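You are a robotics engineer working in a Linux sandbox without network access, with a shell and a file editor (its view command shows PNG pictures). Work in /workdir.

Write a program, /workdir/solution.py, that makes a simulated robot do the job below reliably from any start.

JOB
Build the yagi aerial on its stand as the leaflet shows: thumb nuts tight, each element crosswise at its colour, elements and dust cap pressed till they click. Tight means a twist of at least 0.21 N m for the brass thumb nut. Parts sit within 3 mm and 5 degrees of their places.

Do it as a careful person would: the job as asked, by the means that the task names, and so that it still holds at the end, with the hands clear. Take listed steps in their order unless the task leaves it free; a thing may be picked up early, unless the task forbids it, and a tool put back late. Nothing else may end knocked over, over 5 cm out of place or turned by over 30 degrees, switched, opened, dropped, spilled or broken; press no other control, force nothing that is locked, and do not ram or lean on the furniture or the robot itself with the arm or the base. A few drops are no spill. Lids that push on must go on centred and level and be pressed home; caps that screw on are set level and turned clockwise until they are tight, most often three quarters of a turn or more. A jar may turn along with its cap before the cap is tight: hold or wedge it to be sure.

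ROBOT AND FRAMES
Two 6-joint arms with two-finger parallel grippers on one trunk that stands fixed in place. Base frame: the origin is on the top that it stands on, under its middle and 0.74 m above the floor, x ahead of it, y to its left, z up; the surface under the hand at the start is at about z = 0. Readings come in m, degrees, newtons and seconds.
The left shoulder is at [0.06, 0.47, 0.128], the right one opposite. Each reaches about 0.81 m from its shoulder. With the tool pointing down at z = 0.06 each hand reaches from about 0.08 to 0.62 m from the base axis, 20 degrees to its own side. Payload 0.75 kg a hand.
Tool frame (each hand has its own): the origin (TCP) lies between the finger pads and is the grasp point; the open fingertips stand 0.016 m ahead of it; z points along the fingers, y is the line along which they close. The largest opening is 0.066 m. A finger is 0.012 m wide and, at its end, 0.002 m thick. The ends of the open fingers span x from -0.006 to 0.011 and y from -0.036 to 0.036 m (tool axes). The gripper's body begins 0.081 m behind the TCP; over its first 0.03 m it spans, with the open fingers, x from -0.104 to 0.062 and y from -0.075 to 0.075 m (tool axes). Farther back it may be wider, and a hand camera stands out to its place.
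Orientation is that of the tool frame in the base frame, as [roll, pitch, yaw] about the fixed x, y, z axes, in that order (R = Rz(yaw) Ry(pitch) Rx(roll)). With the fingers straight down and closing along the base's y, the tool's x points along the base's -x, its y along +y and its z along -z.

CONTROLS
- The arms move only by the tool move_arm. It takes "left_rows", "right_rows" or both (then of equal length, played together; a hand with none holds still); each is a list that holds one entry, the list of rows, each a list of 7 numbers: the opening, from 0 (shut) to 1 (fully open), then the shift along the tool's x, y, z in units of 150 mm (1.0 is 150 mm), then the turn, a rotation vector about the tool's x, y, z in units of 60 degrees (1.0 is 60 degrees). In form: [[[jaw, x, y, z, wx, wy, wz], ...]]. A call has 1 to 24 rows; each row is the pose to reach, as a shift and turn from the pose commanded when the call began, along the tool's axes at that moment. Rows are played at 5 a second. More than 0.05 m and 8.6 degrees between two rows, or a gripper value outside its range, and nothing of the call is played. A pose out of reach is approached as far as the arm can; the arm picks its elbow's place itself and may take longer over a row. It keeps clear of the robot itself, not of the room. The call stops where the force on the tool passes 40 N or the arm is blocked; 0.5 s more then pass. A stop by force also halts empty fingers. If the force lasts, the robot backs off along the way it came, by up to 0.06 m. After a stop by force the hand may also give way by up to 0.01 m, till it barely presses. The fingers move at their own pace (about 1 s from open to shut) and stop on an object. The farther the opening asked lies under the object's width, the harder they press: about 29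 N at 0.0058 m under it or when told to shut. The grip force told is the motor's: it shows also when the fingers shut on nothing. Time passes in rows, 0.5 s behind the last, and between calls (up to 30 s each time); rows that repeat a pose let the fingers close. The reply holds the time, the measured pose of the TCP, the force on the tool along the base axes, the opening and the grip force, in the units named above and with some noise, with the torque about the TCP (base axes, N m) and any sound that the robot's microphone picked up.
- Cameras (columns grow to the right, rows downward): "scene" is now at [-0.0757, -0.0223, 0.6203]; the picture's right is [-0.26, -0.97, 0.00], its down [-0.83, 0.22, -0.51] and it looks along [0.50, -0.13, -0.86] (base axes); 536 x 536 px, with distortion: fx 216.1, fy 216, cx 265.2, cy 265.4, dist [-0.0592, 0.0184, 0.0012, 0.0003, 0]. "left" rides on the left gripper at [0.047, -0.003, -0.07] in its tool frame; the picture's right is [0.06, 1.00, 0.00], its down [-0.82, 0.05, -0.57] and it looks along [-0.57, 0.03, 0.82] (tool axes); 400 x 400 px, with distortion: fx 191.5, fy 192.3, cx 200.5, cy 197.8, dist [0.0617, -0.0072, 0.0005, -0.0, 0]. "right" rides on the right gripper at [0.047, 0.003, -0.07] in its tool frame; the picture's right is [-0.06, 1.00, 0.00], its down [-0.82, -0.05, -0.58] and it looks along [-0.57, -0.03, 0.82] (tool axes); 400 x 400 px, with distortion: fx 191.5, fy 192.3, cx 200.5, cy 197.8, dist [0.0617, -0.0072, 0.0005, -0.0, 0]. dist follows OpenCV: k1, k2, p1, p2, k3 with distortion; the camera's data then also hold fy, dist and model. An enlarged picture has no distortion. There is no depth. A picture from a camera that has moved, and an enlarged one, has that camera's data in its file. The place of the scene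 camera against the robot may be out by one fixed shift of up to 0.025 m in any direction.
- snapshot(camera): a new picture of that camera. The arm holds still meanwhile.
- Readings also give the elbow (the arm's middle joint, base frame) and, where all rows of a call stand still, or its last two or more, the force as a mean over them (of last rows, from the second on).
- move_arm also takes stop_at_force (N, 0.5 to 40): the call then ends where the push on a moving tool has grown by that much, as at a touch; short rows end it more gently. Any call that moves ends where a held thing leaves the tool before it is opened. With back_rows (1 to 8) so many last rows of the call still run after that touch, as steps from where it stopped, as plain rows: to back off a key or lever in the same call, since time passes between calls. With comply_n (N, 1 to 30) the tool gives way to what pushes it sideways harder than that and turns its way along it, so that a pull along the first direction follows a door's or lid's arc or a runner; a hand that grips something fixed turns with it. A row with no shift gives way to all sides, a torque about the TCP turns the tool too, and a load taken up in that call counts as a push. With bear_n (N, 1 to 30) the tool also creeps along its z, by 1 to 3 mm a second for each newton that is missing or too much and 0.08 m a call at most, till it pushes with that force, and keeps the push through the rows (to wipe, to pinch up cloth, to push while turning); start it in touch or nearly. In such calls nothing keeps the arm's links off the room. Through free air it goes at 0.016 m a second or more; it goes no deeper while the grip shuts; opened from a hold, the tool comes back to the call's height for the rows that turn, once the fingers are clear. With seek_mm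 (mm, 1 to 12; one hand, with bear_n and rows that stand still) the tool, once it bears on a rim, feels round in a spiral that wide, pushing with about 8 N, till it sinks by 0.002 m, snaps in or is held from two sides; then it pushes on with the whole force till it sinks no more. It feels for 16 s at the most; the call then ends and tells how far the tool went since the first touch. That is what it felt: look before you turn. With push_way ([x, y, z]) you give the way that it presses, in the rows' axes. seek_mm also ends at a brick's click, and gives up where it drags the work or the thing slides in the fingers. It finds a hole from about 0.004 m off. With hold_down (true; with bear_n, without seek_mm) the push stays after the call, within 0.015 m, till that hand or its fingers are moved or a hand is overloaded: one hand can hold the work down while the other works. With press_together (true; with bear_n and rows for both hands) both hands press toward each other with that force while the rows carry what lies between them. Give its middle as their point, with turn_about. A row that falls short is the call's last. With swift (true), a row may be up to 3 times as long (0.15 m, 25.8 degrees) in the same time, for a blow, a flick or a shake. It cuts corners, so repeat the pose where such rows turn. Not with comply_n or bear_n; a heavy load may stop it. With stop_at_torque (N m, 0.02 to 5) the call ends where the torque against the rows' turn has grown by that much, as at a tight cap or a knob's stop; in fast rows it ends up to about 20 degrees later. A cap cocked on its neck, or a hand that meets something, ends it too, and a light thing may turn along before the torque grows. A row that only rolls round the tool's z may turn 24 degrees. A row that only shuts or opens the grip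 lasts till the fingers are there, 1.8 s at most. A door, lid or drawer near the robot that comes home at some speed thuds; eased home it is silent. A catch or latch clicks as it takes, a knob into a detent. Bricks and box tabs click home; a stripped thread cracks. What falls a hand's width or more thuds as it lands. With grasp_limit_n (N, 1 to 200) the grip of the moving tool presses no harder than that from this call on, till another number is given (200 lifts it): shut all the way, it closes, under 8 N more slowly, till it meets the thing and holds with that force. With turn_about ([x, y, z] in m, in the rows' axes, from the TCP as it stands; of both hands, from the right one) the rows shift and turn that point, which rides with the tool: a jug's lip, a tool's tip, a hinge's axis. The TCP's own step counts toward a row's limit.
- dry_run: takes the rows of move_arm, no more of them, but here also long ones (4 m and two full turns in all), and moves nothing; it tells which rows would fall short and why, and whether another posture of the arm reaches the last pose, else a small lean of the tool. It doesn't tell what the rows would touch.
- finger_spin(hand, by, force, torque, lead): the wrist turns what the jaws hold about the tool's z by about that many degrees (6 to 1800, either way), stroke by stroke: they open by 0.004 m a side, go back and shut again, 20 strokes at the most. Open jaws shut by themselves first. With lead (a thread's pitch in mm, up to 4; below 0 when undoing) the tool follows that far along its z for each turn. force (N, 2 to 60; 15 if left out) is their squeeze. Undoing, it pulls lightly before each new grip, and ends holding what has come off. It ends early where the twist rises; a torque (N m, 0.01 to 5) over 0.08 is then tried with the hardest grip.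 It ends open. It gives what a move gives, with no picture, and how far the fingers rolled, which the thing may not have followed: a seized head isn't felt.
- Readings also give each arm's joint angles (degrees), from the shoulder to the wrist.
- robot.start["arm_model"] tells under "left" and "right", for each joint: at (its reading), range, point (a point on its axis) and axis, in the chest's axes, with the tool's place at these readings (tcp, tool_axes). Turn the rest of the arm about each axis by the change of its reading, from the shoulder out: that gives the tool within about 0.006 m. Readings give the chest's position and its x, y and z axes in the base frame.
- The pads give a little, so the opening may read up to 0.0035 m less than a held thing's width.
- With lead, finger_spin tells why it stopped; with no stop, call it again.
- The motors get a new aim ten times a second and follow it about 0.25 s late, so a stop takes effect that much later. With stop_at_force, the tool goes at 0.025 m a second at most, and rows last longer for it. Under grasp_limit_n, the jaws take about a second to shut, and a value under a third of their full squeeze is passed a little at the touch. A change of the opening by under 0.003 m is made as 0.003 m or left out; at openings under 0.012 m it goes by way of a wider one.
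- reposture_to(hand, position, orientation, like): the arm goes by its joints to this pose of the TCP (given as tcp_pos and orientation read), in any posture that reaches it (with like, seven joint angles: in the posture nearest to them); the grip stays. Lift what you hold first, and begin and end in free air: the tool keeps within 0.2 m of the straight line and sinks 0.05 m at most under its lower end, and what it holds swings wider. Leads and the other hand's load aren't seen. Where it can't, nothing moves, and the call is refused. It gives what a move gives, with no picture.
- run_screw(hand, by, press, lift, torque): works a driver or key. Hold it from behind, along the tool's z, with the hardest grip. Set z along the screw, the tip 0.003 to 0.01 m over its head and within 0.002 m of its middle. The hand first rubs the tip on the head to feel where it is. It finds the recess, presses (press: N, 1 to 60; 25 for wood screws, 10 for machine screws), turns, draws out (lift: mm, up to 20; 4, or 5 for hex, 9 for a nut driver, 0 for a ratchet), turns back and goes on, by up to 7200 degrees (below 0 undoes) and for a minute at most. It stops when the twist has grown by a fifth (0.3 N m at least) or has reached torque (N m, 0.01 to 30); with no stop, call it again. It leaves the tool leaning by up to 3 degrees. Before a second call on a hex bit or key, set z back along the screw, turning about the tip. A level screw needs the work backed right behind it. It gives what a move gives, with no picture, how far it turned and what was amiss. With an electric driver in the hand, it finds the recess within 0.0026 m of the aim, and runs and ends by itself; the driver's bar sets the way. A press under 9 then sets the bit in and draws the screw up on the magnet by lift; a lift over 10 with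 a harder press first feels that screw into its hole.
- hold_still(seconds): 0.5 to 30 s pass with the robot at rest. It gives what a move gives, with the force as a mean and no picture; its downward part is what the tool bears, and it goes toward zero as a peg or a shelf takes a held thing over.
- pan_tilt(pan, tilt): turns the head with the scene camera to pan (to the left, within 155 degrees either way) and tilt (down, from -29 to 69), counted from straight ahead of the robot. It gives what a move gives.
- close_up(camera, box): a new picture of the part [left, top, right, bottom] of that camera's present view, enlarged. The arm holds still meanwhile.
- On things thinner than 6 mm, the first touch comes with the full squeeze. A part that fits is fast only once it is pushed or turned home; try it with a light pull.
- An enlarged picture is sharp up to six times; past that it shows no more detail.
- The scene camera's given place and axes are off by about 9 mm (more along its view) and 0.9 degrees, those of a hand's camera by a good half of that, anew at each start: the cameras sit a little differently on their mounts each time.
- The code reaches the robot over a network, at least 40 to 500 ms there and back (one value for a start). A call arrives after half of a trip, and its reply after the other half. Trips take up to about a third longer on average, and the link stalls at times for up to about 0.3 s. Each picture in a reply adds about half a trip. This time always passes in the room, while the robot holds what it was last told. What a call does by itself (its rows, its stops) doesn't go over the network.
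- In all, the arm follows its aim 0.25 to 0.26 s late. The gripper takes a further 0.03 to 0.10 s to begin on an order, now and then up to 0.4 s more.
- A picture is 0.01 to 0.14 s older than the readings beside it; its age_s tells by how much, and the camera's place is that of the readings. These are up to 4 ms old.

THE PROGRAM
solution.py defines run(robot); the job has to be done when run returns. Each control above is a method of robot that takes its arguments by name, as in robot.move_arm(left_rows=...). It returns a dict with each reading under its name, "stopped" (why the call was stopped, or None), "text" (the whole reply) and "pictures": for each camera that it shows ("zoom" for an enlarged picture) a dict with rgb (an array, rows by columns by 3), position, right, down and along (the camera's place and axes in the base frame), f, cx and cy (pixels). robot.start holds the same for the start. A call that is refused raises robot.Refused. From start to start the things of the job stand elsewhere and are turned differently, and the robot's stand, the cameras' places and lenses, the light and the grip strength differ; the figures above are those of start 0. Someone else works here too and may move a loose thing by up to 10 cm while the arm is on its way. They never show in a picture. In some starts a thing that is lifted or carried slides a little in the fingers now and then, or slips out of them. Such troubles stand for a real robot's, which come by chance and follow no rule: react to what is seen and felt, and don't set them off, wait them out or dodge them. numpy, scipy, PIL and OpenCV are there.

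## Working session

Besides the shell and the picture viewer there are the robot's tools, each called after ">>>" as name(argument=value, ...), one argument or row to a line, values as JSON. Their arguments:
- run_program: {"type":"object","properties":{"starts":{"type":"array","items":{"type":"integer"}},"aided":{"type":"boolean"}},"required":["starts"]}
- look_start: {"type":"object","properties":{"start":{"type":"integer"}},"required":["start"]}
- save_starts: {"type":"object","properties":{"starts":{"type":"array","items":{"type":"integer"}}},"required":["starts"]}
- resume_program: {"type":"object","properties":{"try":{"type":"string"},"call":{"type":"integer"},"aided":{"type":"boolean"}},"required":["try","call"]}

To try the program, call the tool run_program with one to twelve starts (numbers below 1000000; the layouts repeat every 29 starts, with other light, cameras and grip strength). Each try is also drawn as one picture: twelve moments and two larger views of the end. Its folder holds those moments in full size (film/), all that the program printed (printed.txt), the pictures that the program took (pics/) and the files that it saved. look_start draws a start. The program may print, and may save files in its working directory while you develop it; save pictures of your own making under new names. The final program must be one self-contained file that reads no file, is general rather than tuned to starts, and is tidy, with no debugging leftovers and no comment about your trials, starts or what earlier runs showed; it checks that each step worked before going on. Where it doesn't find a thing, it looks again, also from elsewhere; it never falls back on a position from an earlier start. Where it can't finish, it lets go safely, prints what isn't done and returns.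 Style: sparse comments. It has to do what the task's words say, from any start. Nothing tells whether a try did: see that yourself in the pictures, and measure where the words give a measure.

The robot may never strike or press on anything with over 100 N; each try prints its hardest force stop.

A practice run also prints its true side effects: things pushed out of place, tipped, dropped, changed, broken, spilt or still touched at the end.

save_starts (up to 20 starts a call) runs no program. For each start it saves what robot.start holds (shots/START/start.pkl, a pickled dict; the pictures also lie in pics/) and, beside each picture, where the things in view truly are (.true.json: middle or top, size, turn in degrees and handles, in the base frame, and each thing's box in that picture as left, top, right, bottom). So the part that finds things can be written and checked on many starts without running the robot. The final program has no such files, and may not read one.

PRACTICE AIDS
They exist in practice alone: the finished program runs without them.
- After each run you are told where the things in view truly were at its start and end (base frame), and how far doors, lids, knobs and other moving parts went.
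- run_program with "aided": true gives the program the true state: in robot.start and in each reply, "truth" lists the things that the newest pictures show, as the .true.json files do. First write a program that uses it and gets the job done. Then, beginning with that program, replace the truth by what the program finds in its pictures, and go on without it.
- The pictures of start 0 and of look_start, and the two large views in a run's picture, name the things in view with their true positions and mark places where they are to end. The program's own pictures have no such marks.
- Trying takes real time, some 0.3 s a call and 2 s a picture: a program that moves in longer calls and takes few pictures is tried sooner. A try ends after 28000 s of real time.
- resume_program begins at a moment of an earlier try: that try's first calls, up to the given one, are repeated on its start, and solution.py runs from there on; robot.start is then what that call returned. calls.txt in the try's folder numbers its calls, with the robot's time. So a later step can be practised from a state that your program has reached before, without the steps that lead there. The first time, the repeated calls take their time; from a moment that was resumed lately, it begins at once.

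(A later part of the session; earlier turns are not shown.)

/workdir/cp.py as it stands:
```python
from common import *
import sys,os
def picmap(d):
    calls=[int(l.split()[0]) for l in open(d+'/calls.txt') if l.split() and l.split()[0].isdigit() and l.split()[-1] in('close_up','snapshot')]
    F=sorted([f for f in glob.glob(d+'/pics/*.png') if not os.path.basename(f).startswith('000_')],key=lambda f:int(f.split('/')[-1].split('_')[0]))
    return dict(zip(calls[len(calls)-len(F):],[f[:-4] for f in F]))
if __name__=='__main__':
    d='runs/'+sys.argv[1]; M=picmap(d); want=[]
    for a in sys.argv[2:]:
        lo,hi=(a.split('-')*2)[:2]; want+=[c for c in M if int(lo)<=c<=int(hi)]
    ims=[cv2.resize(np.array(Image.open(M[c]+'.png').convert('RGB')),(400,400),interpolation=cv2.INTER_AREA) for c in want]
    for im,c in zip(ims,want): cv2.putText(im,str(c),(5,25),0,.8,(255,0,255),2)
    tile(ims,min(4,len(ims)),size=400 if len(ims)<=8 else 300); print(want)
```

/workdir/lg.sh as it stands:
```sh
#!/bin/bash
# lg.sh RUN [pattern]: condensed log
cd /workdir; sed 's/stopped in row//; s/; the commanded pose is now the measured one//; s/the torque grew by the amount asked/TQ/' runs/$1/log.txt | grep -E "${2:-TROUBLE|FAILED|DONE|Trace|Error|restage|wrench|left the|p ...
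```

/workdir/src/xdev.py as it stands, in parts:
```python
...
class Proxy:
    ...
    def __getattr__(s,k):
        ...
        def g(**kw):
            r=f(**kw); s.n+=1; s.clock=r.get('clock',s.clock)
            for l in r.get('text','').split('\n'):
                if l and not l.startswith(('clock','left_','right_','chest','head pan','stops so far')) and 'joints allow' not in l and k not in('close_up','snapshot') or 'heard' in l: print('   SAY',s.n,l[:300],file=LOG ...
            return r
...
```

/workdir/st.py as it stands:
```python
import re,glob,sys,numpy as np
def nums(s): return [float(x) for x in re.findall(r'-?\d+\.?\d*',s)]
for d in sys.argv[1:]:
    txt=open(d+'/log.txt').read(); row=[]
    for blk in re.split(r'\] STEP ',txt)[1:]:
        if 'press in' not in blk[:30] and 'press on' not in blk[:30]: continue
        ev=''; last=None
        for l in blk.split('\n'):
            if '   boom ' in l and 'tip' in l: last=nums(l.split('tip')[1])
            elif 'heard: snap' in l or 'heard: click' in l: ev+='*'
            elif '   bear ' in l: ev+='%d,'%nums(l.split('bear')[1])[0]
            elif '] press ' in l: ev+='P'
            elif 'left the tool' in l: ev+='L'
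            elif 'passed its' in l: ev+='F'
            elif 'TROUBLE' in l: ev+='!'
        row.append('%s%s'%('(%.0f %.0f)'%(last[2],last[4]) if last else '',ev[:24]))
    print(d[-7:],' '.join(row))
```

>>> run_program(
  starts=[2,9,12,14,15,16,17,18,22,28],
  aided=true,
)

```text
start 2: the program ran to its end; ended at 1813 s after 1249 calls; force stops 0; side effects: none; picture: runs/045_start2/film.png
truly, at the start (base frame, m): aerial boom middle [0.432, -0.039, 0.01], turned 91.0 degrees; brass thumb nut middle [0.371, 0.239, 0.008], turned -94.0 degrees; brass thumb nut middle [0.367, 0.311, 0.008], turned -80.0 degrees; black reflector middle [0.496, 0.328, 0.006], turned -97.0 degrees; white dipole middle [0.275, -0.002, 0.016], turned -39.0 degrees; red director middle [0.16, 0.322, 0.006], turned 135.0 degrees; red director middle [0.524, 0.247, 0.006], turned 34.0 degrees; red director middle [0.465, -0.617, 0.006], turned 92.0 degrees; yellow director middle [0.181, 0.096, 0.006], turned 172.0 degrees; yellow director middle [0.279, -0.626, 0.006], turned -105.0 degrees; yellow director middle [0.254, -0.2, 0.014], turned -177.0 degrees; yellow director middle [0.199, -0.475, 0.006], turned 36.0 degrees; blue director middle [0.109, 0.198, 0.006], turned 119.0 degrees; blue director middle [0.498, -0.431, 0.006], turned 152.0 degrees; blue director middle [0.275, -0.335, 0.015], turned -45.0 degrees; blue director middle [0.406, -0.347, 0.006], turned 56.0 degrees
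truly, at the end (base frame, m): aerial boom middle [0.29, -0.1, 0.05], turned -90.0 degrees; brass thumb nut middle [0.29, 0.128, 0.068], turned 101.0 degrees; brass thumb nut middle [0.29, 0.073, 0.068], turned 63.0 degrees; black reflector middle [0.29, 0.028, 0.065], turned -90.0 degrees; white dipole middle [0.29, -0.002, 0.07], turned -90.0 degrees; red director middle [0.29, -0.062, 0.065], turned -89.0 degrees; red director middle [0.29, -0.032, 0.065], turned -89.0 degrees; red director middle [0.29, -0.092, 0.065], turned -89.0 degrees; yellow director middle [0.29, -0.152, 0.065], turned -91.0 degrees; yellow director middle [0.29, -0.212, 0.065], turned -89.0 degrees; yellow director middle [0.29, -0.122, 0.065], turned -89.0 degrees; yellow director middle [0.29, -0.182, 0.065], turned -89.0 degrees; blue director middle [0.29, -0.302, 0.065], turned -89.0 degrees; blue director middle [0.29, -0.272, 0.065], turned -90.0 degrees; blue director middle [0.29, -0.332, 0.065], turned -90.0 degrees; blue director middle [0.29, -0.242, 0.065], turned -89.0 degrees
FAILED 20 no way to move the cap part

start 9: the program ran to its end; ended at 1769 s after 1220 calls; force stops 0; side effects: none; picture: runs/045_start9/film.png
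truly, at the start (base frame, m): aerial boom middle [0.386, 0.173, 0.01], turned -89.0 degrees; brass thumb nut middle [0.445, 0.381, 0.008], turned -164.0 degrees; brass thumb nut middle [0.396, 0.488, 0.008], turned 137.0 degrees; black reflector middle [0.105, 0.301, 0.006], turned -142.0 degrees; white dipole middle [0.314, 0.195, 0.016], turned -42.0 degrees; red director middle [0.186, 0.551, 0.006], turned -14.0 degrees; red director middle [0.432, 0.226, 0.006], turned -176.0 degrees; red director middle [0.249, 0.049, 0.012], turned 174.0 degrees; yellow director middle [0.2, 0.275, 0.006], turned 46.0 degrees; yellow director middle [0.154, 0.013, 0.006], turned 149.0 degrees; yellow director middle [0.413, -0.136, 0.006], turned -71.0 degrees; yellow director middle [0.487, -0.398, 0.006], turned -36.0 degrees; blue director middle [0.267, 0.129, 0.014], turned -145.0 degrees; blue director middle [0.191, -0.223, 0.006], turned -134.0 degrees; blue director middle [0.119, -0.356, 0.006], turned 24.0 degrees; blue director middle [0.465, -0.301, 0.006], turned -33.0 degrees
truly, at the end (base frame, m): aerial boom middle [0.291, 0.1, 0.05], turned -90.0 degrees; brass thumb nut middle [0.29, 0.328, 0.068], turned 121.0 degrees; brass thumb nut middle [0.29, 0.273, 0.068], turned -112.0 degrees; black reflector middle [0.291, 0.228, 0.065], turned -90.0 degrees; white dipole middle [0.291, 0.198, 0.07], turned -90.0 degrees; red director middle [0.291, 0.108, 0.065], turned -90.0 degrees; red director middle [0.291, 0.138, 0.065], turned -89.0 degrees; red director middle [0.291, 0.168, 0.065], turned -88.0 degrees; yellow director middle [0.291, 0.018, 0.065], turned -88.0 degrees; yellow director middle [0.291, 0.078, 0.065], turned -89.0 degrees; yellow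 director middle [0.291, 0.048, 0.065], turned -89.0 degrees; yellow director middle [0.291, -0.012, 0.065], turned -90.0 degrees; blue director middle [0.291, -0.102, 0.065], turned -88.0 degrees; blue director middle [0.291, -0.042, 0.065], turned -87.0 degrees; blue director middle [0.291, -0.132, 0.065], turned -89.0 degrees; blue director middle [0.291, -0.072, 0.065], turned -88.0 degrees
DONE

start 12: the program ran to its end; ended at 1535 s after 1035 calls; force stops 0; side effects: none; picture: runs/045_start12/film.png
truly, at the start (base frame, m): aerial boom middle [0.39, 0.1, 0.01], turned -90.0 degrees; brass thumb nut middle [0.439, 0.383, 0.008], turned -119.0 degrees; brass thumb nut middle [0.402, 0.439, 0.008], turned 165.0 degrees; black reflector middle [0.441, 0.178, 0.006], turned -7.0 degrees; white dipole middle [0.2, 0.075, 0.008], turned 57.0 degrees; red director middle [0.403, 0.517, 0.006], turned 49.0 degrees; red director middle [0.339, 0.413, 0.006], turned 39.0 degrees; red director middle [0.446, -0.038, 0.006], turned 9.0 degrees; yellow director middle [0.192, 0.507, 0.006], turned 3.0 degrees; yellow director middle [0.249, -0.469, 0.006], turned -76.0 degrees; yellow director middle [0.129, -0.294, 0.006], turned 176.0 degrees; yellow director middle [0.385, -0.204, 0.006], turned 172.0 degrees; blue director middle [0.424, 0.655, 0.006], turned 164.0 degrees; blue director middle [0.345, -0.076, 0.006], turned -54.0 degrees; blue director middle [0.18, -0.169, 0.006], turned 15.0 degrees; blue director middle [0.166, -0.072, 0.006], turned 153.0 degrees
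truly, at the end (base frame, m): aerial boom middle [0.29, 0.1, 0.05], turned -90.0 degrees; brass thumb nut middle [0.29, 0.273, 0.068], turned 34.0 degrees; brass thumb nut middle [0.29, 0.328, 0.068], turned 29.0 degrees; black reflector middle [0.29, 0.228, 0.065], turned -89.0 degrees; white dipole middle [0.29, 0.198, 0.07], turned -89.0 degrees; red director middle [0.29, 0.108, 0.065], turned -92.0 degrees; red director middle [0.29, 0.168, 0.065], turned -88.0 degrees; red director middle [0.29, 0.138, 0.065], turned -90.0 degrees; yellow director middle [0.29, -0.012, 0.065], turned -90.0 degrees; yellow director middle [0.29, 0.018, 0.065], turned -87.0 degrees; yellow director middle [0.29, 0.048, 0.065], turned -92.0 degrees; yellow director middle [0.29, 0.078, 0.065], turned -89.0 degrees; blue director middle [0.29, -0.132, 0.065], turned -89.0 degrees; blue director middle [0.29, -0.042, 0.065], turned -89.0 degrees; blue director middle [0.29, -0.102, 0.065], turned -88.0 degrees; blue director middle [0.29, -0.072, 0.065], turned -89.0 degrees
DONE

start 14: the program ran to its end; ended at 1549 s after 1023 calls; force stops 0; side effects: none; picture: runs/045_start14/film.png
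truly, at the start (base frame, m): aerial boom middle [0.373, -0.084, 0.01], turned -98.0 degrees; brass thumb nut middle [0.367, 0.227, 0.008], turned -138.0 degrees; brass thumb nut middle [0.483, 0.272, 0.008], turned 5.0 degrees; black reflector middle [0.371, 0.489, 0.006], turned 38.0 degrees; white dipole middle [0.281, 0.019, 0.016], turned 169.0 degrees; red director middle [0.535, 0.199, 0.006], turned 15.0 degrees; red director middle [0.101, 0.19, 0.006], turned 27.0 degrees; red director middle [0.41, -0.437, 0.006], turned 62.0 degrees; yellow director middle [0.559, 0.348, 0.006], turned -161.0 degrees; yellow director middle [0.406, -0.552, 0.006], turned 34.0 degrees; yellow director middle [0.504, -0.272, 0.006], turned 168.0 degrees; yellow director middle [0.279, -0.583, 0.006], turned 177.0 degrees; blue director middle [0.491, 0.058, 0.006], turned -138.0 degrees; blue director middle [0.147, -0.129, 0.006], turned -173.0 degrees; blue director middle [0.42, -0.372, 0.006], turned 112.0 degrees; blue director middle [0.21, -0.477, 0.006], turned -109.0 degrees
truly, at the end (base frame, m): aerial boom middle [0.29, -0.1, 0.05], turned -90.0 degrees; brass thumb nut middle [0.29, 0.128, 0.068], turned 53.0 degrees; brass thumb nut middle [0.29, 0.073, 0.068], turned 119.0 degrees; black reflector middle [0.291, 0.028, 0.065], turned -89.0 degrees; white dipole middle [0.291, -0.002, 0.07], turned -88.0 degrees; red director middle [0.29, -0.032, 0.065], turned -88.0 degrees; red director middle [0.29, -0.062, 0.065], turned -90.0 degrees; red director middle [0.29, -0.092, 0.065], turned -92.0 degrees; yellow director middle [0.29, -0.212, 0.065], turned -90.0 degrees; yellow director middle [0.29, -0.152, 0.065], turned -89.0 degrees; yellow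 director middle [0.29, -0.122, 0.065], turned -90.0 degrees; yellow director middle [0.29, -0.182, 0.065], turned -89.0 degrees; blue director middle [0.29, -0.332, 0.065], turned -91.0 degrees; blue director middle [0.29, -0.242, 0.065], turned -90.0 degrees; blue director middle [0.29, -0.272, 0.065], turned -90.0 degrees; blue director middle [0.29, -0.302, 0.065], turned -92.0 degrees
DONE

start 15: the program ran to its end; ended at 1788 s after 1114 calls; force stops 0; side effects: none; picture: runs/045_start15/film.png
truly, at the start (base frame, m): aerial boom middle [0.357, -0.205, 0.01], turned -91.0 degrees; brass thumb nut middle [0.444, 0.072, 0.008], turned 47.0 degrees; brass thumb nut middle [0.489, 0.164, 0.008], turned 73.0 degrees; black reflector middle [0.365, 0.133, 0.006], turned -180.0 degrees; white dipole middle [0.374, 0.336, 0.008], turned -180.0 degrees; red director middle [0.233, 0.024, 0.006], turned -139.0 degrees; red director middle [0.445, -0.129, 0.006], turned -90.0 degrees; red director middle [0.22, -0.562, 0.006], turned -67.0 degrees; yellow director middle [0.428, 0.138, 0.006], turned -154.0 degrees; yellow director middle [0.436, -0.211, 0.006], turned -34.0 degrees; yellow director middle [0.28, -0.706, 0.006], turned -5.0 degrees; yellow director middle [0.175, -0.354, 0.006], turned 41.0 degrees; blue director middle [0.391, 0.227, 0.006], turned -144.0 degrees; blue director middle [0.425, -0.552, 0.006], turned 51.0 degrees; blue director middle [0.144, -0.597, 0.006], turned 54.0 degrees; blue director middle [0.198, -0.277, 0.006], turned -148.0 degrees
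truly, at the end (base frame, m): aerial boom middle [0.291, -0.1, 0.05], turned -90.0 degrees; brass thumb nut middle [0.29, 0.128, 0.068], turned -121.0 degrees; brass thumb nut middle [0.29, 0.073, 0.068], turned -149.0 degrees; black reflector middle [0.29, 0.028, 0.065], turned -90.0 degrees; white dipole middle [0.29, -0.002, 0.07], turned -90.0 degrees; red director middle [0.29, -0.032, 0.065], turned -90.0 degrees; red director middle [0.291, -0.062, 0.065], turned -89.0 degrees; red director middle [0.291, -0.092, 0.065], turned -89.0 degrees; yellow director middle [0.291, -0.182, 0.065], turned -89.0 degrees; yellow director middle [0.291, -0.122, 0.065], turned -89.0 degrees; yellow director middle [0.291, -0.212, 0.065], turned -89.0 degrees; yellow director middle [0.291, -0.152, 0.065], turned -89.0 degrees; blue director middle [0.291, -0.302, 0.065], turned -90.0 degrees; blue director middle [0.291, -0.272, 0.065], turned -90.0 degrees; blue director middle [0.291, -0.332, 0.065], turned -92.0 degrees; blue director middle [0.291, -0.242, 0.065], turned -89.0 degrees
DONE

start 16: the program ran to its end; ended at 624 s after 387 calls; force stops 0; side effects: none; picture: runs/045_start16/film.png
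truly, at the start (base frame, m): aerial boom middle [0.381, 0.098, 0.01], turned -90.0 degrees; brass thumb nut middle [0.397, 0.419, 0.008], turned 81.0 degrees; brass thumb nut middle [0.463, 0.516, 0.008], turned 50.0 degrees; black reflector middle [0.302, 0.37, 0.007], turned 43.0 degrees; white dipole middle [0.602, 0.324, 0.008], turned -10.0 degrees; red director middle [0.366, 0.558, 0.006], turned 51.0 degrees; red director middle [0.323, 0.183, 0.014], turned 15.0 degrees; red director middle [0.298, -0.115, 0.014], turned -148.0 degrees; yellow director middle [0.169, 0.308, 0.006], turned -129.0 degrees; yellow director middle [0.383, -0.228, 0.006], turned 62.0 degrees; yellow director middle [0.075, -0.154, 0.006], turned -44.0 degrees; yellow director middle [0.337, -0.406, 0.006], turned -76.0 degrees; blue director middle [0.329, 0.289, 0.013], turned 0.0 degrees; blue director middle [0.132, -0.292, 0.006], turned 54.0 degrees; blue director middle [0.482, 0.096, 0.006], turned -36.0 degrees; blue director middle [0.412, -0.354, 0.006], turned -120.0 degrees
truly, at the end (base frame, m): aerial boom middle [0.289, 0.101, 0.05], turned -90.0 degrees; brass thumb nut middle [0.29, 0.328, 0.068], turned -56.0 degrees; brass thumb nut middle [0.29, 0.273, 0.068], turned 150.0 degrees; black reflector middle [0.302, 0.37, 0.007], turned 43.0 degrees; white dipole middle [0.602, 0.324, 0.008], turned -10.0 degrees; red director middle [0.366, 0.558, 0.006], turned 51.0 degrees; red director middle [0.323, 0.183, 0.014], turned 15.0 degrees; red director middle [0.175, -0.168, 0.006], turned -91.0 degrees; yellow director middle [0.169, 0.308, 0.006], turned -129.0 degrees; yellow director middle [0.383, -0.228, 0.006], turned 62.0 degrees; yellow director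 middle [0.075, -0.154, 0.006], turned -44.0 degrees; yellow director middle [0.337, -0.406, 0.006], turned -76.0 degrees; blue director middle [0.329, 0.289, 0.013], turned 0.0 degrees; blue director middle [0.132, -0.292, 0.006], turned 54.0 degrees; blue director middle [0.482, 0.096, 0.006], turned -36.0 degrees; blue director middle [0.412, -0.354, 0.006], turned -120.0 degrees
FAILED 7 no way to move the black part

start 17: the program ran to its end; ended at 1998 s after 1050 calls; force stops 0; side effects: none; picture: runs/045_start17/film.png
truly, at the start (base frame, m): aerial boom middle [0.375, 0.102, 0.01], turned -91.0 degrees; brass thumb nut middle [0.52, 0.325, 0.008], turned -89.0 degrees; brass thumb nut middle [0.513, 0.383, 0.008], turned -22.0 degrees; black reflector middle [0.42, 0.4, 0.006], turned 16.0 degrees; white dipole middle [0.494, 0.554, 0.008], turned 39.0 degrees; red director middle [0.409, 0.583, 0.006], turned 74.0 degrees; red director middle [0.09, 0.313, 0.006], turned 18.0 degrees; red director middle [0.396, -0.304, 0.006], turned -6.0 degrees; yellow director middle [0.441, 0.291, 0.006], turned -93.0 degrees; yellow director middle [0.198, -0.057, 0.006], turned -108.0 degrees; yellow director middle [0.374, -0.23, 0.006], turned -161.0 degrees; yellow director middle [0.065, -0.186, 0.006], turned 77.0 degrees; blue director middle [0.224, 0.587, 0.006], turned 169.0 degrees; blue director middle [0.254, 0.094, 0.014], turned 176.0 degrees; blue director middle [0.322, -0.472, 0.006], turned -141.0 degrees; blue director middle [0.483, -0.316, 0.006], turned -117.0 degrees
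truly, at the end (base frame, m): aerial boom middle [0.29, 0.1, 0.05], turned -90.0 degrees; brass thumb nut middle [0.29, 0.273, 0.068], turned -169.0 degrees; brass thumb nut middle [0.29, 0.328, 0.068], turned 77.0 degrees; black reflector middle [0.29, 0.228, 0.065], turned -90.0 degrees; white dipole middle [0.29, 0.198, 0.07], turned -90.0 degrees; red director middle [0.29, 0.108, 0.065], turned -87.0 degrees; red director middle [0.29, 0.168, 0.065], turned -90.0 degrees; red director middle [0.29, 0.138, 0.065], turned -89.0 degrees; yellow director middle [0.29, 0.018, 0.065], turned -89.0 degrees; yellow director middle [0.29, 0.078, 0.065], turned -87.0 degrees; yellow director middle [0.29, 0.048, 0.065], turned -90.0 degrees; yellow director middle [0.29, -0.012, 0.065], turned -89.0 degrees; blue director middle [0.291, -0.132, 0.065], turned -90.0 degrees; blue director middle [0.29, -0.042, 0.065], turned -89.0 degrees; blue director middle [0.291, -0.102, 0.065], turned -90.0 degrees; blue director middle [0.29, -0.072, 0.065], turned -88.0 degrees
DONE

start 18: the program ran to its end; ended at 1495 s after 1069 calls; force stops 0; side effects: none; picture: runs/045_start18/film.png
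truly, at the start (base frame, m): aerial boom middle [0.404, -0.098, 0.01], turned -88.0 degrees; brass thumb nut middle [0.384, 0.194, 0.008], turned 153.0 degrees; brass thumb nut middle [0.401, 0.316, 0.008], turned -83.0 degrees; black reflector middle [0.468, 0.096, 0.006], turned -159.0 degrees; white dipole middle [0.125, -0.002, 0.008], turned 14.0 degrees; red director middle [0.545, 0.302, 0.006], turned 138.0 degrees; red director middle [0.461, 0.197, 0.006], turned 165.0 degrees; red director middle [0.285, -0.337, 0.014], turned -95.0 degrees; yellow director middle [0.287, -0.063, 0.014], turned -3.0 degrees; yellow director middle [0.192, -0.196, 0.006], turned -177.0 degrees; yellow director middle [0.426, -0.525, 0.006], turned 156.0 degrees; yellow director middle [0.187, -0.422, 0.006], turned -110.0 degrees; blue director middle [0.339, 0.027, 0.008], turned 13.0 degrees; blue director middle [0.195, -0.111, 0.006], turned 94.0 degrees; blue director middle [0.21, -0.605, 0.006], turned -172.0 degrees; blue director middle [0.372, -0.437, 0.006], turned -163.0 degrees
truly, at the end (base frame, m): aerial boom middle [0.29, -0.099, 0.05], turned -90.0 degrees; brass thumb nut middle [0.29, 0.128, 0.068], turned -47.0 degrees; brass thumb nut middle [0.29, 0.073, 0.068], turned 45.0 degrees; black reflector middle [0.29, 0.029, 0.065], turned -90.0 degrees; white dipole middle [0.29, -0.001, 0.07], turned -91.0 degrees; red director middle [0.29, -0.091, 0.065], turned -90.0 degrees; red director middle [0.29, -0.031, 0.065], turned -89.0 degrees; red director middle [0.29, -0.061, 0.065], turned -89.0 degrees; yellow director middle [0.29, -0.151, 0.065], turned -89.0 degrees; yellow director middle [0.29, -0.121, 0.065], turned -88.0 degrees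; yellow director middle [0.29, -0.211, 0.065], turned -89.0 degrees; yellow director middle [0.29, -0.181, 0.065], turned -89.0 degrees; blue director middle [0.29, -0.301, 0.065], turned -90.0 degrees; blue director middle [0.29, -0.241, 0.065], turned -90.0 degrees; blue director middle [0.29, -0.331, 0.065], turned -89.0 degrees; blue director middle [0.29, -0.271, 0.065], turned -90.0 degrees
DONE

start 22: the program ran to its end; ended at 3934 s after 1977 calls; force stops 1, the hardest at 40 N; side effects: none; picture: runs/045_start22/film.png
truly, at the start (base frame, m): aerial boom middle [0.433, -0.015, 0.01], turned -81.0 degrees; brass thumb nut middle [0.428, 0.381, 0.008], turned 19.0 degrees; brass thumb nut middle [0.464, 0.468, 0.008], turned 176.0 degrees; black reflector middle [0.332, 0.684, 0.006], turned 134.0 degrees; white dipole middle [0.284, 0.176, 0.016], turned -136.0 degrees; red director middle [0.246, 0.323, 0.01], turned 172.0 degrees; red director middle [0.095, 0.136, 0.006], turned -80.0 degrees; red director middle [0.402, -0.491, 0.006], turned 174.0 degrees; yellow director middle [0.346, 0.303, 0.006], turned -40.0 degrees; yellow director middle [0.173, 0.137, 0.006], turned -5.0 degrees; yellow director middle [0.194, -0.416, 0.006], turned -142.0 degrees; yellow director middle [0.253, -0.502, 0.006], turned -109.0 degrees; blue director middle [0.211, 0.45, 0.006], turned -106.0 degrees; blue director middle [0.147, -0.329, 0.006], turned 50.0 degrees; blue director middle [0.241, -0.045, 0.009], turned -180.0 degrees; blue director middle [0.127, -0.234, 0.006], turned -103.0 degrees
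truly, at the end (base frame, m): aerial boom middle [0.29, 0.099, 0.05], turned -90.0 degrees; brass thumb nut middle [0.29, 0.328, 0.068], turned -109.0 degrees; brass thumb nut middle [0.29, 0.273, 0.068], turned -109.0 degrees; black reflector middle [0.29, 0.227, 0.065], turned -89.0 degrees; white dipole middle [0.29, 0.197, 0.07], turned -92.0 degrees; red director middle [0.29, 0.167, 0.065], turned -90.0 degrees; red director middle [0.29, 0.137, 0.065], turned -88.0 degrees; red director middle [0.29, 0.107, 0.065], turned -90.0 degrees; yellow director middle [0.29, 0.047, 0.065], turned -90.0 degrees; yellow director middle [0.29, 0.077, 0.065], turned -91.0 degrees; yellow director middle [0.289, 0.025, 0.07], turned -92.0 degrees; yellow director middle [0.29, -0.013, 0.065], turned -90.0 degrees; blue director middle [0.211, 0.45, 0.006], turned -106.0 degrees; blue director middle [0.147, -0.329, 0.006], turned 50.0 degrees; blue director middle [0.241, -0.045, 0.009], turned -180.0 degrees; blue director middle [0.127, -0.234, 0.006], turned -103.0 degrees
FAILED 15 no yellow part is to be found

start 28: the program ran to its end; ended at 222 s after 104 calls; force stops 0; side effects: none; picture: runs/045_start28/film.png
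truly, at the start (base frame, m): aerial boom middle [0.435, -0.029, 0.01], turned -100.0 degrees; brass thumb nut middle [0.493, 0.285, 0.008], turned 32.0 degrees; brass thumb nut middle [0.41, 0.272, 0.008], turned -11.0 degrees; black reflector middle [0.123, 0.338, 0.006], turned -28.0 degrees; white dipole middle [0.332, 0.241, 0.014], turned 0.0 degrees; red director middle [0.154, 0.19, 0.006], turned 92.0 degrees; red director middle [0.319, 0.002, 0.014], turned 9.0 degrees; red director middle [0.457, -0.359, 0.006], turned -119.0 degrees; yellow director middle [0.348, 0.16, 0.006], turned 156.0 degrees; yellow director middle [0.358, -0.313, 0.006], turned -89.0 degrees; yellow director middle [0.436, -0.568, 0.006], turned 33.0 degrees; yellow director middle [0.186, -0.418, 0.006], turned -109.0 degrees; blue director middle [0.186, -0.017, 0.006], turned -167.0 degrees; blue director middle [0.288, -0.102, 0.014], turned 171.0 degrees; blue director middle [0.383, -0.433, 0.006], turned -69.0 degrees; blue director middle [0.343, -0.23, 0.009], turned 4.0 degrees
truly, at the end (base frame, m): aerial boom middle [0.435, -0.029, 0.01], turned -100.0 degrees; brass thumb nut middle [0.493, 0.285, 0.008], turned 32.0 degrees; brass thumb nut middle [0.41, 0.272, 0.008], turned -11.0 degrees; black reflector middle [0.123, 0.338, 0.006], turned -28.0 degrees; white dipole middle [0.332, 0.241, 0.014], turned 0.0 degrees; red director middle [0.154, 0.19, 0.006], turned 92.0 degrees; red director middle [0.319, 0.002, 0.014], turned 9.0 degrees; red director middle [0.457, -0.359, 0.006], turned -119.0 degrees; yellow director middle [0.348, 0.16, 0.006], turned 156.0 degrees; yellow director middle [0.358, -0.313, 0.006], turned -89.0 degrees; yellow director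 middle [0.436, -0.568, 0.006], turned 33.0 degrees; yellow director middle [0.186, -0.418, 0.006], turned -109.0 degrees; blue director middle [0.186, -0.017, 0.006], turned -167.0 degrees; blue director middle [0.283, -0.072, 0.014], turned 170.0 degrees; blue director middle [0.383, -0.433, 0.006], turned -69.0 degrees; blue director middle [0.343, -0.23, 0.009], turned 4.0 degrees
FAILED 2 no free way for the right arm
```

```bash
cd /workdir; for s in 2 9 12 14 15 16 17 18 22 28; do echo == $s; ./lg.sh 045_start$s "TROUBLE|FAILED|DONE|Trace|Error|left the|passed its|robot's body" 150 | cut -d']' -f1- | head -24; done; python3 st.py runs/045_start*
```

```text
== 2
[287] TROUBLE the nut part is not where it was
   SAY 556 left hand would fall short: row 1 (row 1: the arm would meet the robot's body; short by 0.011 m and 2.0 degrees; another posture of the arm
   SAY 559 left hand would fall short: row 1 (row 1: the arm would meet the robot's body; short by 0.017 m and 2.0 degrees; no clear posture reaches t
   SAY 563 left hand would fall short: row 1 (row 1: the arm would meet the robot's body; short by 0.011 m and 2.0 degrees; another posture of the arm
   SAY 782 right hand would fall short: row 1 (row 1: the arm would meet the robot's body; short by 0.022 m and 16.0 degrees; no clear posture reaches
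   SAY 783 right hand would fall short: row 1 (row 1: the arm would meet the robot's body; short by 0.003 m and 0.0 degrees; no clear posture reaches 
   SAY 784 right hand would fall short: row 1 (row 1: the arm would meet the robot's body; short by 0.016 m and 1.0 degrees; no clear posture reaches 
   SAY 786 right hand would fall short: row 1 (row 1: the arm would meet the robot's body; short by 0.022 m and 16.0 degrees; no clear posture reaches
   SAY 787 right hand would fall short: row 1 (row 1: the arm would meet the robot's body; short by 0.003 m and 0.0 degrees; no clear posture reaches 
   SAY 788 right hand would fall short: row 1 (row 1: the arm would meet the robot's body; short by 0.018 m and 32.0 degrees; another posture of the a
   SAY 791 right hand would fall short: row 1 (row 1: the arm would meet the robot's body; short by 0.016 m and 30.0 degrees; another posture of the a
   SAY 907  3 (right hand): the held thing left the tool
[907] TROUBLE  3 (right hand): the held thing left the tool
[1114] TROUBLE a pose is out of reach
[1145] TROUBLE a pose is out of reach
[1175] TROUBLE a pose is out of reach
[1209] TROUBLE a pose is out of reach
[1242] TROUBLE a pose is out of reach
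[1249] TROUBLE no way to move the cap part
[1249] FAILED 20 no way to move the cap part
== 9
   SAY 647 left hand would fall short: row 1 (row 1: the arm would meet the robot's body; short by 0.075 m and 3.0 degrees; another posture of the arm
   SAY 649 left hand would fall short: row 1 (row 1: the arm would meet the robot's body; short by 0.038 m and 9.0 degrees; another posture of the arm
   SAY 651 left hand would fall short: row 1 (row 1: the arm would meet the robot's body; short by 0.07 m and 5.0 degrees; another posture of the arm 
   SAY 653 left hand would fall short: row 1 (row 1: the arm would meet the robot's body; short by 0.074 m and 3.0 degrees; another posture of the arm
[764] TROUBLE the fingers do not get round the yellow part
   SAY 1067 right hand would fall short: row 1 (row 1: the arm would meet the robot's body; short by 0.023 m and 10.0 degrees; no clear posture reache
   SAY 1068 right hand would fall short: row 1 (row 1: the arm would meet the robot's body; short by 0.011 m and 4.0 degrees; no clear posture reaches
   SAY 1069 right hand would fall short: row 1 (row 1: the arm would meet the robot's body; short by 0.022 m and 10.0 degrees; no clear posture reache
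   SAY 1070 right hand would fall short: row 1 (row 1: the arm would meet the robot's body; short by 0.009 m and 4.0 degrees; no clear posture reaches
   SAY 1071 right hand would fall short: row 1 (row 1: the arm would meet the robot's body; short by 0.02 m and 8.0 degrees; no clear posture reaches 
   SAY 1072 right hand would fall short: row 1 (row 1: the arm would meet the robot's body; short by 0.005 m and 2.0 degrees; no clear posture reaches
   SAY 1073 right hand would fall short: row 1 (row 1: the arm would meet the robot's body; short by 0.021 m and 9.0 degrees; no clear posture reaches
   SAY 1074 right hand would fall short: row 1 (row 1: the arm would meet the robot's body; short by 0.039 m and 63.0 degrees; no clear posture reache
   SAY 1075 right hand would fall short: row 1 (row 1: the arm would meet the robot's body; short by 0.018 m and 7.0 degrees; no clear posture reaches
   SAY 1076 right hand would fall short: row 1 (row 1: the arm would meet the robot's body; short by 0.008 m and 3.0 degrees; no clear posture reaches
   SAY 1079 right hand would fall short: row 1 (row 1: the arm would meet the robot's body; short by 0.02 m and 9.0 degrees; no clear posture reaches 
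   SAY 1080 right hand would fall short: row 1 (row 1: the arm would meet the robot's body; short by 0.032 m and 51.0 degrees; no clear posture reache
   SAY 1081 right hand would fall short: row 1 (row 1: the arm would meet the robot's body; short by 0.031 m and 12.0 degrees; no clear posture reache
   SAY 1082 right hand would fall short: row 1 (row 1: the arm would meet the robot's body; short by 0.036 m and 60.0 degrees; another posture of the 
   SAY 1085 right hand would fall short: row 1 (row 1: the arm would meet the robot's body; short by 0.02 m and 9.0 degrees; no clear posture reaches 
   SAY 1086 right hand would fall short: row 1 (row 1: the arm would meet the robot's body; short by 0.017 m and 7.0 degrees; no clear posture reaches
   SAY 1087 right hand would fall short: row 1 (row 1: the arm would meet the robot's body; short by 0.021 m and 9.0 degrees; no clear posture reaches
   SAY 1088 right hand would fall short: row 1 (row 1: the arm would meet the robot's body; short by 0.006 m and 2.0 degrees; no clear posture reaches
   SAY 1091 right hand would fall short: row 1 (row 1: the arm would meet the robot's body; short by 0.026 m and 10.0 degrees; no clear posture reache
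== 12
   SAY 663 right hand would fall short: row 1 (row 1: the arm would meet the robot's body; short by 0.035 m and 33.0 degrees; no clear posture reaches
   SAY 664 right hand would fall short: row 1 (row 1: the arm would meet the robot's body; short by 0.032 m and 32.0 degrees; no clear posture reaches
   SAY 665 right hand would fall short: row 1 (row 1: the arm would meet the robot's body; short by 0.036 m and 34.0 degrees; no clear posture reaches
   SAY 672 right hand would fall short: row 1 (row 1: the arm would meet the robot's body; short by 0.003 m and 3.0 degrees; no clear posture reaches 
   SAY 673 right hand would fall short: row 1 (row 1: the arm would meet the robot's body; short by 0.023 m and 18.0 degrees; no clear posture reaches
[1035] DONE
== 14
   SAY 853 right hand would fall short: row 1 (row 1: the arm would meet the robot's body; short by 0.042 m and 31.0 degrees; no clear posture reaches
   SAY 854 right hand would fall short: row 1 (row 1: the arm would meet the robot's body; short by 0.045 m and 33.0 degrees; no clear posture reaches
   SAY 855 right hand would fall short: row 1 (row 1: the arm would meet the robot's body; short by 0.034 m and 27.0 degrees; no clear posture reaches
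   SAY 856 right hand would fall short: row 1 (row 1: the arm would meet the robot's body; short by 0.042 m and 32.0 degrees; no clear posture reaches
   SAY 857 right hand would fall short: row 1 (row 1: the arm would meet the robot's body; short by 0.038 m and 29.0 degrees; no clear posture reaches
   SAY 858 right hand would fall short: row 1 (row 1: the arm would meet the robot's body; short by 0.043 m and 33.0 degrees; no clear posture reaches
   SAY 859 right hand would fall short: row 1 (row 1: the arm would meet the robot's body; short by 0.019 m and 15.0 degrees; no clear posture reaches
   SAY 866 right hand would fall short: row 1 (row 1: the arm would meet the robot's body; short by 0.048 m and 36.0 degrees; no clear posture reaches
[1023] DONE
== 15
   SAY 96 right hand would fall short: row 1 (row 1: the arm would meet the robot's body; short by 0.006 m and 0.0 degrees; no clear posture reaches t
   SAY 97 right hand would fall short: row 1 (row 1: the arm would meet the robot's body; short by 0.006 m and 3.0 degrees; no clear posture reaches t
   SAY 98 right hand would fall short: row 1 (row 1: the arm would meet the robot's body; short by 0.006 m and 0.0 degrees; no clear posture reaches t
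   SAY 99 right hand would fall short: row 1 (row 1: the arm would meet the robot's body; short by 0.006 m and 3.0 degrees; no clear posture reaches t
[843] TROUBLE the fingers do not get round the yellow part
[930] TROUBLE the fingers do not get round the blue part
[1114] DONE
== 16
   SAY 207 left hand would fall short: row 1 (row 1: the arm would meet the robot's body; short by 0.144 m and 8.0 degrees; another posture of the arm
   SAY 208 left hand would fall short: row 1 (row 1: the arm would meet the robot's body; short by 0.091 m and 5.0 degrees; another posture of the arm
[387] TROUBLE no way to move the black part
[387] TROUBLE no way to move the black part
[387] TROUBLE no way to move the black part
[387] TROUBLE no way to move the black part
[387] TROUBLE no way to move the black part
[387] TROUBLE no way to move the black part
[387] FAILED 7 no way to move the black part
== 17
   SAY 765 left hand would fall short: row 1 (row 1: the arm would meet the robot's body; short by 0.127 m and 4.0 degrees; another posture of the arm
   SAY 768 left hand would fall short: row 1 (row 1: the arm would meet the robot's body; short by 0.105 m and 3.0 degrees; another posture of the arm
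   SAY 770 left hand would fall short: row 1 (row 1: the arm would meet the robot's body; short by 0.158 m and 30.0 degrees; another posture of the ar
   SAY 775 left hand would fall short: row 1 (row 1: the arm would meet the robot's body; short by 0.155 m and 29.0 degrees; another posture of the ar
[1050] DONE
== 18
   SAY 88 right hand would fall short: row 1 (row 1: the arm would meet the robot's body; short by 0.057 m and 43.0 degrees; no clear posture reaches 
   SAY 89 right hand would fall short: row 1 (row 1: the arm would meet the robot's body; short by 0.01 m and 16.0 degrees; no clear posture reaches t
   SAY 90 right hand would fall short: row 1 (row 1: the arm would meet the robot's body; short by 0.006 m and 1.0 degrees; no clear posture reaches t
   SAY 91 right hand would fall short: row 1 (row 1: the arm would meet the robot's body; short by 0.055 m and 42.0 degrees; no clear posture reaches 
[217] TROUBLE the nut part is not where it was
   SAY 782 right hand would fall short: row 1 (row 1: the arm would meet the robot's body; short by 0.015 m and 7.0 degrees; no clear posture reaches 
[1069] DONE
== 22
[810] TROUBLE the yellow part has fallen over
   SAY 835  10 (right hand): the force on the tool passed its limit at 40 N (the readings are from after the stop)
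[837] TROUBLE the socket is not made out
[878] TROUBLE the yellow part is not where it was
[1198] TROUBLE no yellow part is to be found
[1662] TROUBLE the yellow part is not where it was
[1977] TROUBLE no yellow part is to be found
[1977] FAILED 15 no yellow part is to be found
== 28
[98] TROUBLE the blue part is not where it was
[104] TROUBLE no free way for the right arm
[104] TROUBLE no free way for the right arm
[104] TROUBLE no free way for the right arm
[104] TROUBLE no free way for the right arm
[104] TROUBLE no free way for the right arm
[104] TROUBLE no free way for the right arm
[104] FAILED 2 no free way for the right arm
start12 (4 1)9,* (1 -0)*9, (4 -1)9,*10, (6 -2)9,* (6 -1)9,*10, (5 -2)9,*10, (5 1)9,*10, (2 -3)9,10,*17, (7 -1)9,10,*17, (6 -4)9,10,*17, (7 -0)9,10,*17, (5 -2)9,*10, (6 -3)*9, *9,
start14 (2 -2)9,* (4 -3)9,*10, (4 -4)9,10,*17, (5 -1)9,10,*17, (6 -1)9,*10, (4 -1)*9, (7 -1)*9, (6 -2)*9, (6 0)*9, (5 -4)*9, (6 -2)*9, (5 -7)9,10,*17, (6 -5)9,10,*17, *9,
start15 (6 0)9,*10, (4 -6)9,*10, (6 -0)9,10,*17, (6 -2)9,*10, (6 -3)9,*10, (4 -4)9,10,*17, (7 -1)9,10,*17, (6 -2)*9, (4 -4)!*9, (5 -2)*9, (6 -4)!*9, (6 -1)*9, (7 -10)9,*10, 9,*10,
start16 !!!!!!
start17 (1 0)*9, (2 -0)*9, (2 0)*9, (5 -1)9,10,*17, (6 -1)9,10,*17, (4 -5)9,10,*17, (7 -1)9,10,*17, (6 1)*9, (6 0)9,* (4 0)*9, (5 -2)*9, (5 -1)9,*10, (7 -1)*9, *9,
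start18 (6 -2)9,10,*17, (3 -4)9,10,*17, (4 -1)*9, (5 -2)*9, (4 0)9,*10, (6 -2)*9, (5 -4)*9, (5 -3)*9, (5 -4)*9, (6 -2)*9, (5 -2)*9, (6 -4)*9, (7 -6)*9, *9,
_start2 (5 0)9,10,*17, (4 -3)9,*10, (7 -4)9,* (5 -1)9,*10, (7 -1)9,10,*17, (7 -1)9,10,*17, (5 -4)9,10,*17, (4 -3)*9, (5 -2)*9, (7 -10)LL9,*10, (7 -4)*9, (3 -2)*9, (6 -3)*9, !!!!!!
start22 (2 -1)*9, (2 -4)9,*10, (2 -2)9,*10, (5 -1)9,*10, (5 -1)9,*10, (3 -4)9,*10, (5 -2)9,*10, (4 -3)9,*10, (32 3)9,!*F!!!!!
start28 
_start9 (6 -0)*9, (1 -2)9,10,*17, (4 -2)9,10,*17, (2 -3)9,*10, (2 -0)9,10,*17, (3 -1)!*9, (5 2)9,*10, (6 -1)9,*10, (5 -1)*9, (4 -3)9,10,*17, (4 -5)9,10,*17, (5 -3)9,*10, (7 -4)!*9, *9,
```

```bash
cd /workdir; sed -i "s/ and k not in('close_up','snapshot') or/ and k not in('close_up','snapshot','dry_run') or/" src/xdev.py; sed -i "s/| grep -E/| grep -v 'would fall short' | grep -E/" lg.sh; awk '/STEP 20/,0' runs/045_start2/log.txt | cut -c1-170 | head -34; echo; awk '/STEP 15/,0' runs/045_start22/log.txt | cut -c1-170 | head -60
```

```text
[1087] STEP 20 press on the dust cap
[1087] fetch cap [ 70.46 259.32   5.17] cost 0.626
[1091] pick cap left score 0.74 shift [ 5.58  0.11  2.94  0.13 -1.63 -0.33] low 0.946
[1093] pick cap left score 0.719 shift [-0.06  0.24  0.43 -0.03 -1.09  0.29] low 1.32
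[1101]    at [-0.09  0.34 -0.63  0.31 -0.05  0.39] [-0.7, 7.9, 1.3]
[1102]    width 15.2 16.0
[1104]    hold cap 0.76 [-0.62  0.32  1.06 -0.06 -0.54 -0.  ] loose 0.769 [-0.75  1.09 -1.27]
[1106]    hold cap 0.766 [-0.08 -0.07 -0.07  0.28 -0.35 -0.  ] loose 0.773 [-0.18 -0.1  -1.03]
[1107]    site 0.608 [ 0.6  -1.43  0.9  -0.01 -0.03 -0.05]
[1114]    hold cap 0.415 [ 3.09 -0.21 -0.77 -0.07  0.08  0.  ] loose 0.791 [ 5.41 -0.68 30.02]
[1114]    set [  2.19  -6.58  12.17 -30.14  -8.     0.15] [6.4, -15.1, 10.6]
[1114] TROUBLE a pose is out of reach
[1121] fetch cap [ 66.88 260.29   6.61] cost 0.24
[1123] pick cap left score 0.779 shift [-0.46 -0.06  1.29 -1.01  0.4  -0.09] low 0.698
[1125] pick cap left score 0.793 shift [ 0.11  0.24  0.02 -1.25 -0.28 -0.33] low 0.643
[1130]    at [-0.35  0.16  0.32 -0.29  0.02 -0.01] [-0.8, 0.0, 4.9]
[1131]    width 15.2 16.0
[1133]    hold cap 0.774 [-0.2   0.76  0.5   0.01 -0.61 -0.  ] loose 0.787 [-0.36  0.46 -1.67]
[1135]    hold cap 0.762 [-0.14  0.01  0.08 -0.08 -0.35 -0.  ] loose 0.768 [-0.23  0.05 -0.98]
[1136]    site 0.62 [ 0.66 -1.24  1.    0.   -0.03 -0.05]
[1145]    hold cap 0.507 [ 3.33 -0.14 -2.03  0.14  0.22  0.  ] loose 0.804 [ 4.53 -0.52 23.61]
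[1145]    set [  1.98  -5.24  11.3  -23.42  -6.06  -0.  ] [4.6, -10.9, 5.2]
[1145] TROUBLE a pose is out of reach
[1152] fetch cap [ 63.9  268.22   6.61] cost 0.101
[1154] pick cap left score 0.795 shift [-0.36  0.49  1.22 -0.34  0.11  0.23] low 0.603
[1156] pick cap left score 0.802 shift [-0.06  0.07  0.3  -1.2  -0.36 -0.39] low 0.835
[1160]    at [-0.42  0.01  1.4   0.19  0.1  -0.16] [1.4, -0.7, 5.5]
[1161]    width 15.2 16.0
[1163]    hold cap 0.758 [-0.48 -0.21  0.66  0.05 -0.58 -0.  ] loose 0.77 [-0.64  0.63 -1.63]
[1165]    hold cap 0.76 [-0.17  0.01  0.05 -0.09 -0.37 -0.  ] loose 0.774 [-0.33 -0.01 -1.45]
[1166]    site 0.614 [ 0.58 -1.48  1.04  0.01 -0.05 -0.05]
[1175]    hold cap 0.506 [ 3.16 -0.15 -2.06  0.18  0.29  0.  ] loose 0.81 [ 4.33 -0.47 23.63]
[1175]    set [  1.62  -5.02  11.28 -23.57  -5.87  -0.13] [3.9, -9.8, 3.0]
[1175] TROUBLE a pose is out of reach

[765] STEP 15 press in element 9 (yellow)
[767] fetch yellow [ 255.02 -495.83    6.32] cost 0.826
[769] pick yellow right score 0.709 shift [-0.9   0.34  2.15  2.09  4.51 -0.86] low 2.53
[771] pick yellow right score 0.688 shift [ 0.28 -0.01  0.21  0.13  0.31  0.17] low 2.774
[775]    at [-0.52 -0.41  0.16  0.06  0.25 -0.15] [0.4, 0.2, 4.3]
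[776]    width 16.9 18.0
[778]    hold yellow 0.631 [-0.53  0.56 -0.96 -0.41  0.22  0.61] loose 0.655 [-0.32  0.04 -0.66]
[781]    hold yellow 0.771 [ 0.04  0.01  1.4  -0.   -0.2  -0.21] loose 0.786 [ 0.02  1.21 -1.67]
[781]    boom 0.773 [ 0.01 -1.14  0.11  0.03 -0.22  0.12] tip [ 1.73  3.91 30.08] [0.47 0.65 0.27] [-4.5, -6.7, 1.4]
[783]    hold yellow 0.69 [ 0.02 -0.02 -0.04 -0.01 -0.22  0.01] loose 0.717 [-0.02 -0.14 -1.25]
[783]    boom 0.7 [ 0.06 -1.92  0.72 -0.14 -0.29  0.13] tip [-1.58  4.12 13.03] [0.49 0.46 0.33] [0.9, 1.1, 3.2]
[789]    settle 1.565
[790]    low [-1.2   0.45  9.53]
[792]    hold yellow 0.742 [-0.6  -0.18  0.21  0.42 -2.58 -0.71] loose 0.757 [-0.68  0.15 -3.91]
[792]    boom 0.687 [ 0.01 -1.82  0.85 -0.13 -0.22  0.16] tip [-0.64  0.8  10.18] [-1.89 -2.28  0.8 ] [3.1, 7.5, 9.9]
[794]    hold yellow 0.802 [-1.2  -0.14  0.68  0.16 -3.86 -0.27] loose 0.815 [-1.3   0.72 -5.06]
[794]    boom 0.69 [ 0.19 -1.77  0.52 -0.09 -0.24  0.17] tip [-1.15  0.88 10.57] [-4.31 -5.01  2.52] [8.8, 12.7, 4.6]
[797]    hold yellow 0.779 [-0.25 -0.03  0.08 -0.01 -1.55  0.02] loose 0.779 [-0.26  0.07 -1.64]
[797]    boom 0.794 [ 0.26 -1.74  0.88 -0.16 -0.22  0.1 ] tip [ 2.22  1.16 19.21] [-0.15 -1.77  0.3 ] [-5.3, -7.9, 0.8]
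[801]    settle 0.124
[802]    low [-0.51 -0.18  9.1 ]
[804]    hold yellow 0.692 [-1.24  0.05  1.03 -0.25 -3.01  0.59] loose 0.692 [-1.29  1.04 -3.41]
[804]    boom 0.794 [ 0.27 -1.52  0.96 -0.03 -0.23  0.15] tip [-0.83  0.23  5.28] [-0.49 -1.98  0.74] [3.6, 7.1, 5.8]
[805]    bear 9 [1.9, 3.1, 10.9] [0.23, 0.21, 0.12] [-0.29 -1.64  0.8  -0.62 -1.9   1.46]
[810] perch yellow right 0.641 1.0 [  0.81  23.72   7.2  -38.41  -2.39  -1.99]
[810] TROUBLE the yellow part has fallen over
[810] fetch yellow [288.13  17.9   75.56] cost 0.481
[812] pick yellow right score 0.535 shift [-0.07  1.06 -2.14 -1.7  -1.01 -0.51] low 54.101
[814] pick yellow right score 0.551 shift [-0.75  0.34 -1.26 -0.99  0.89  0.5 ] low 52.964
[821]    at [-0.31 -0.72 -0.47  0.05 -0.   -0.03] [1.4, 2.7, 4.2]
[822]    width 17.1 18.0
   SAY 823 heard: pop
[824]    hold yellow 0.472 [-0.27 -0.81  0.55 -0.28  0.12  0.1 ] loose 0.698 [ -4.05   3.32 -40.45]
[826]    hold yellow 0.724 [ 0.14 -0.01 -0.3   0.52  0.01  0.43] loose 0.73 [ 0.14 -0.32 -0.01]
[826]    boom 0.404 [ 0.45 -0.32  0.61 -0.06  0.   -0.06] tip [ 0.89  2.07 36.35] [-0.55 -0.18 -0.23] [4.8, 10.0, -1.3]
   SAY 827 heard: snap
[828]    hold yellow 0.685 [ 0.64 -0.14 -0.65  0.58  2.2   0.78] loose 0.726 [ 0.76 -0.46  3.19]
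[828]    boom 0.405 [ 0.49 -0.52  0.62 -0.08  0.01  0.03] tip [ 2.32  2.14 33.82] [-0.77  0.81 -1.23] [1.1, 3.7, 22.2]
[834]    settle 10.416
   SAY 835 stopped in row 10 (right hand): the force on the tool passed its limit at 40 N (the readings are from after the stop); the commanded pose is now the measured o
[835]    low [ 5.81 -0.06 31.36]
[837]    hold yellow 0.697 [ 0.68 -0.13 -2.63  0.2   4.93 -0.28] loose 0.716 [ 0.78 -2.67  5.43]
[837]    boom 0.301 [ 0.62 -0.91  1.92  0.16 -0.02  0.01] tip [ 4.07 -0.05 32.45] [-1.56  2.57  0.16] [-0.6, 2.0, 23.5]
[837] TROUBLE the socket is not made out
[875] fetch yellow [231.46  -8.27  21.33] cost 1.265
[877] pick yellow right score 0.161 shift [-1.57 -3.62 -2.37  2.9  -4.57 -1.15] low 7.053
[878] TROUBLE the yellow part is not where it was
[1198] TROUBLE no yellow part is to be found
[1659] fetch yellow [230.93 -10.67  17.77] cost 1.088
[1661] pick yellow right score 0.134 shift [ 0.02 -1.09 -1.51  3.21  1.59 -2.4 ] low 2.713
[1662] TROUBLE the yellow part is not where it was
[1977] TROUBLE no yellow part is to be found
[1977] FAILED 15 no yellow part is to be found
[1977] CHECKPOINT fail calls 1977 clock 3933.4 real 3464 cpu 279
```

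```bash
cd /workdir; python3 cp.py 045_start2 1104-1114 1136 1145; cp v/a.png v/b.png; python3 cp.py 045_start22 804-828
```

```text
[1104, 1106, 1107, 1114, 1136, 1145]
[804, 810, 812, 814, 824, 826, 828]
```

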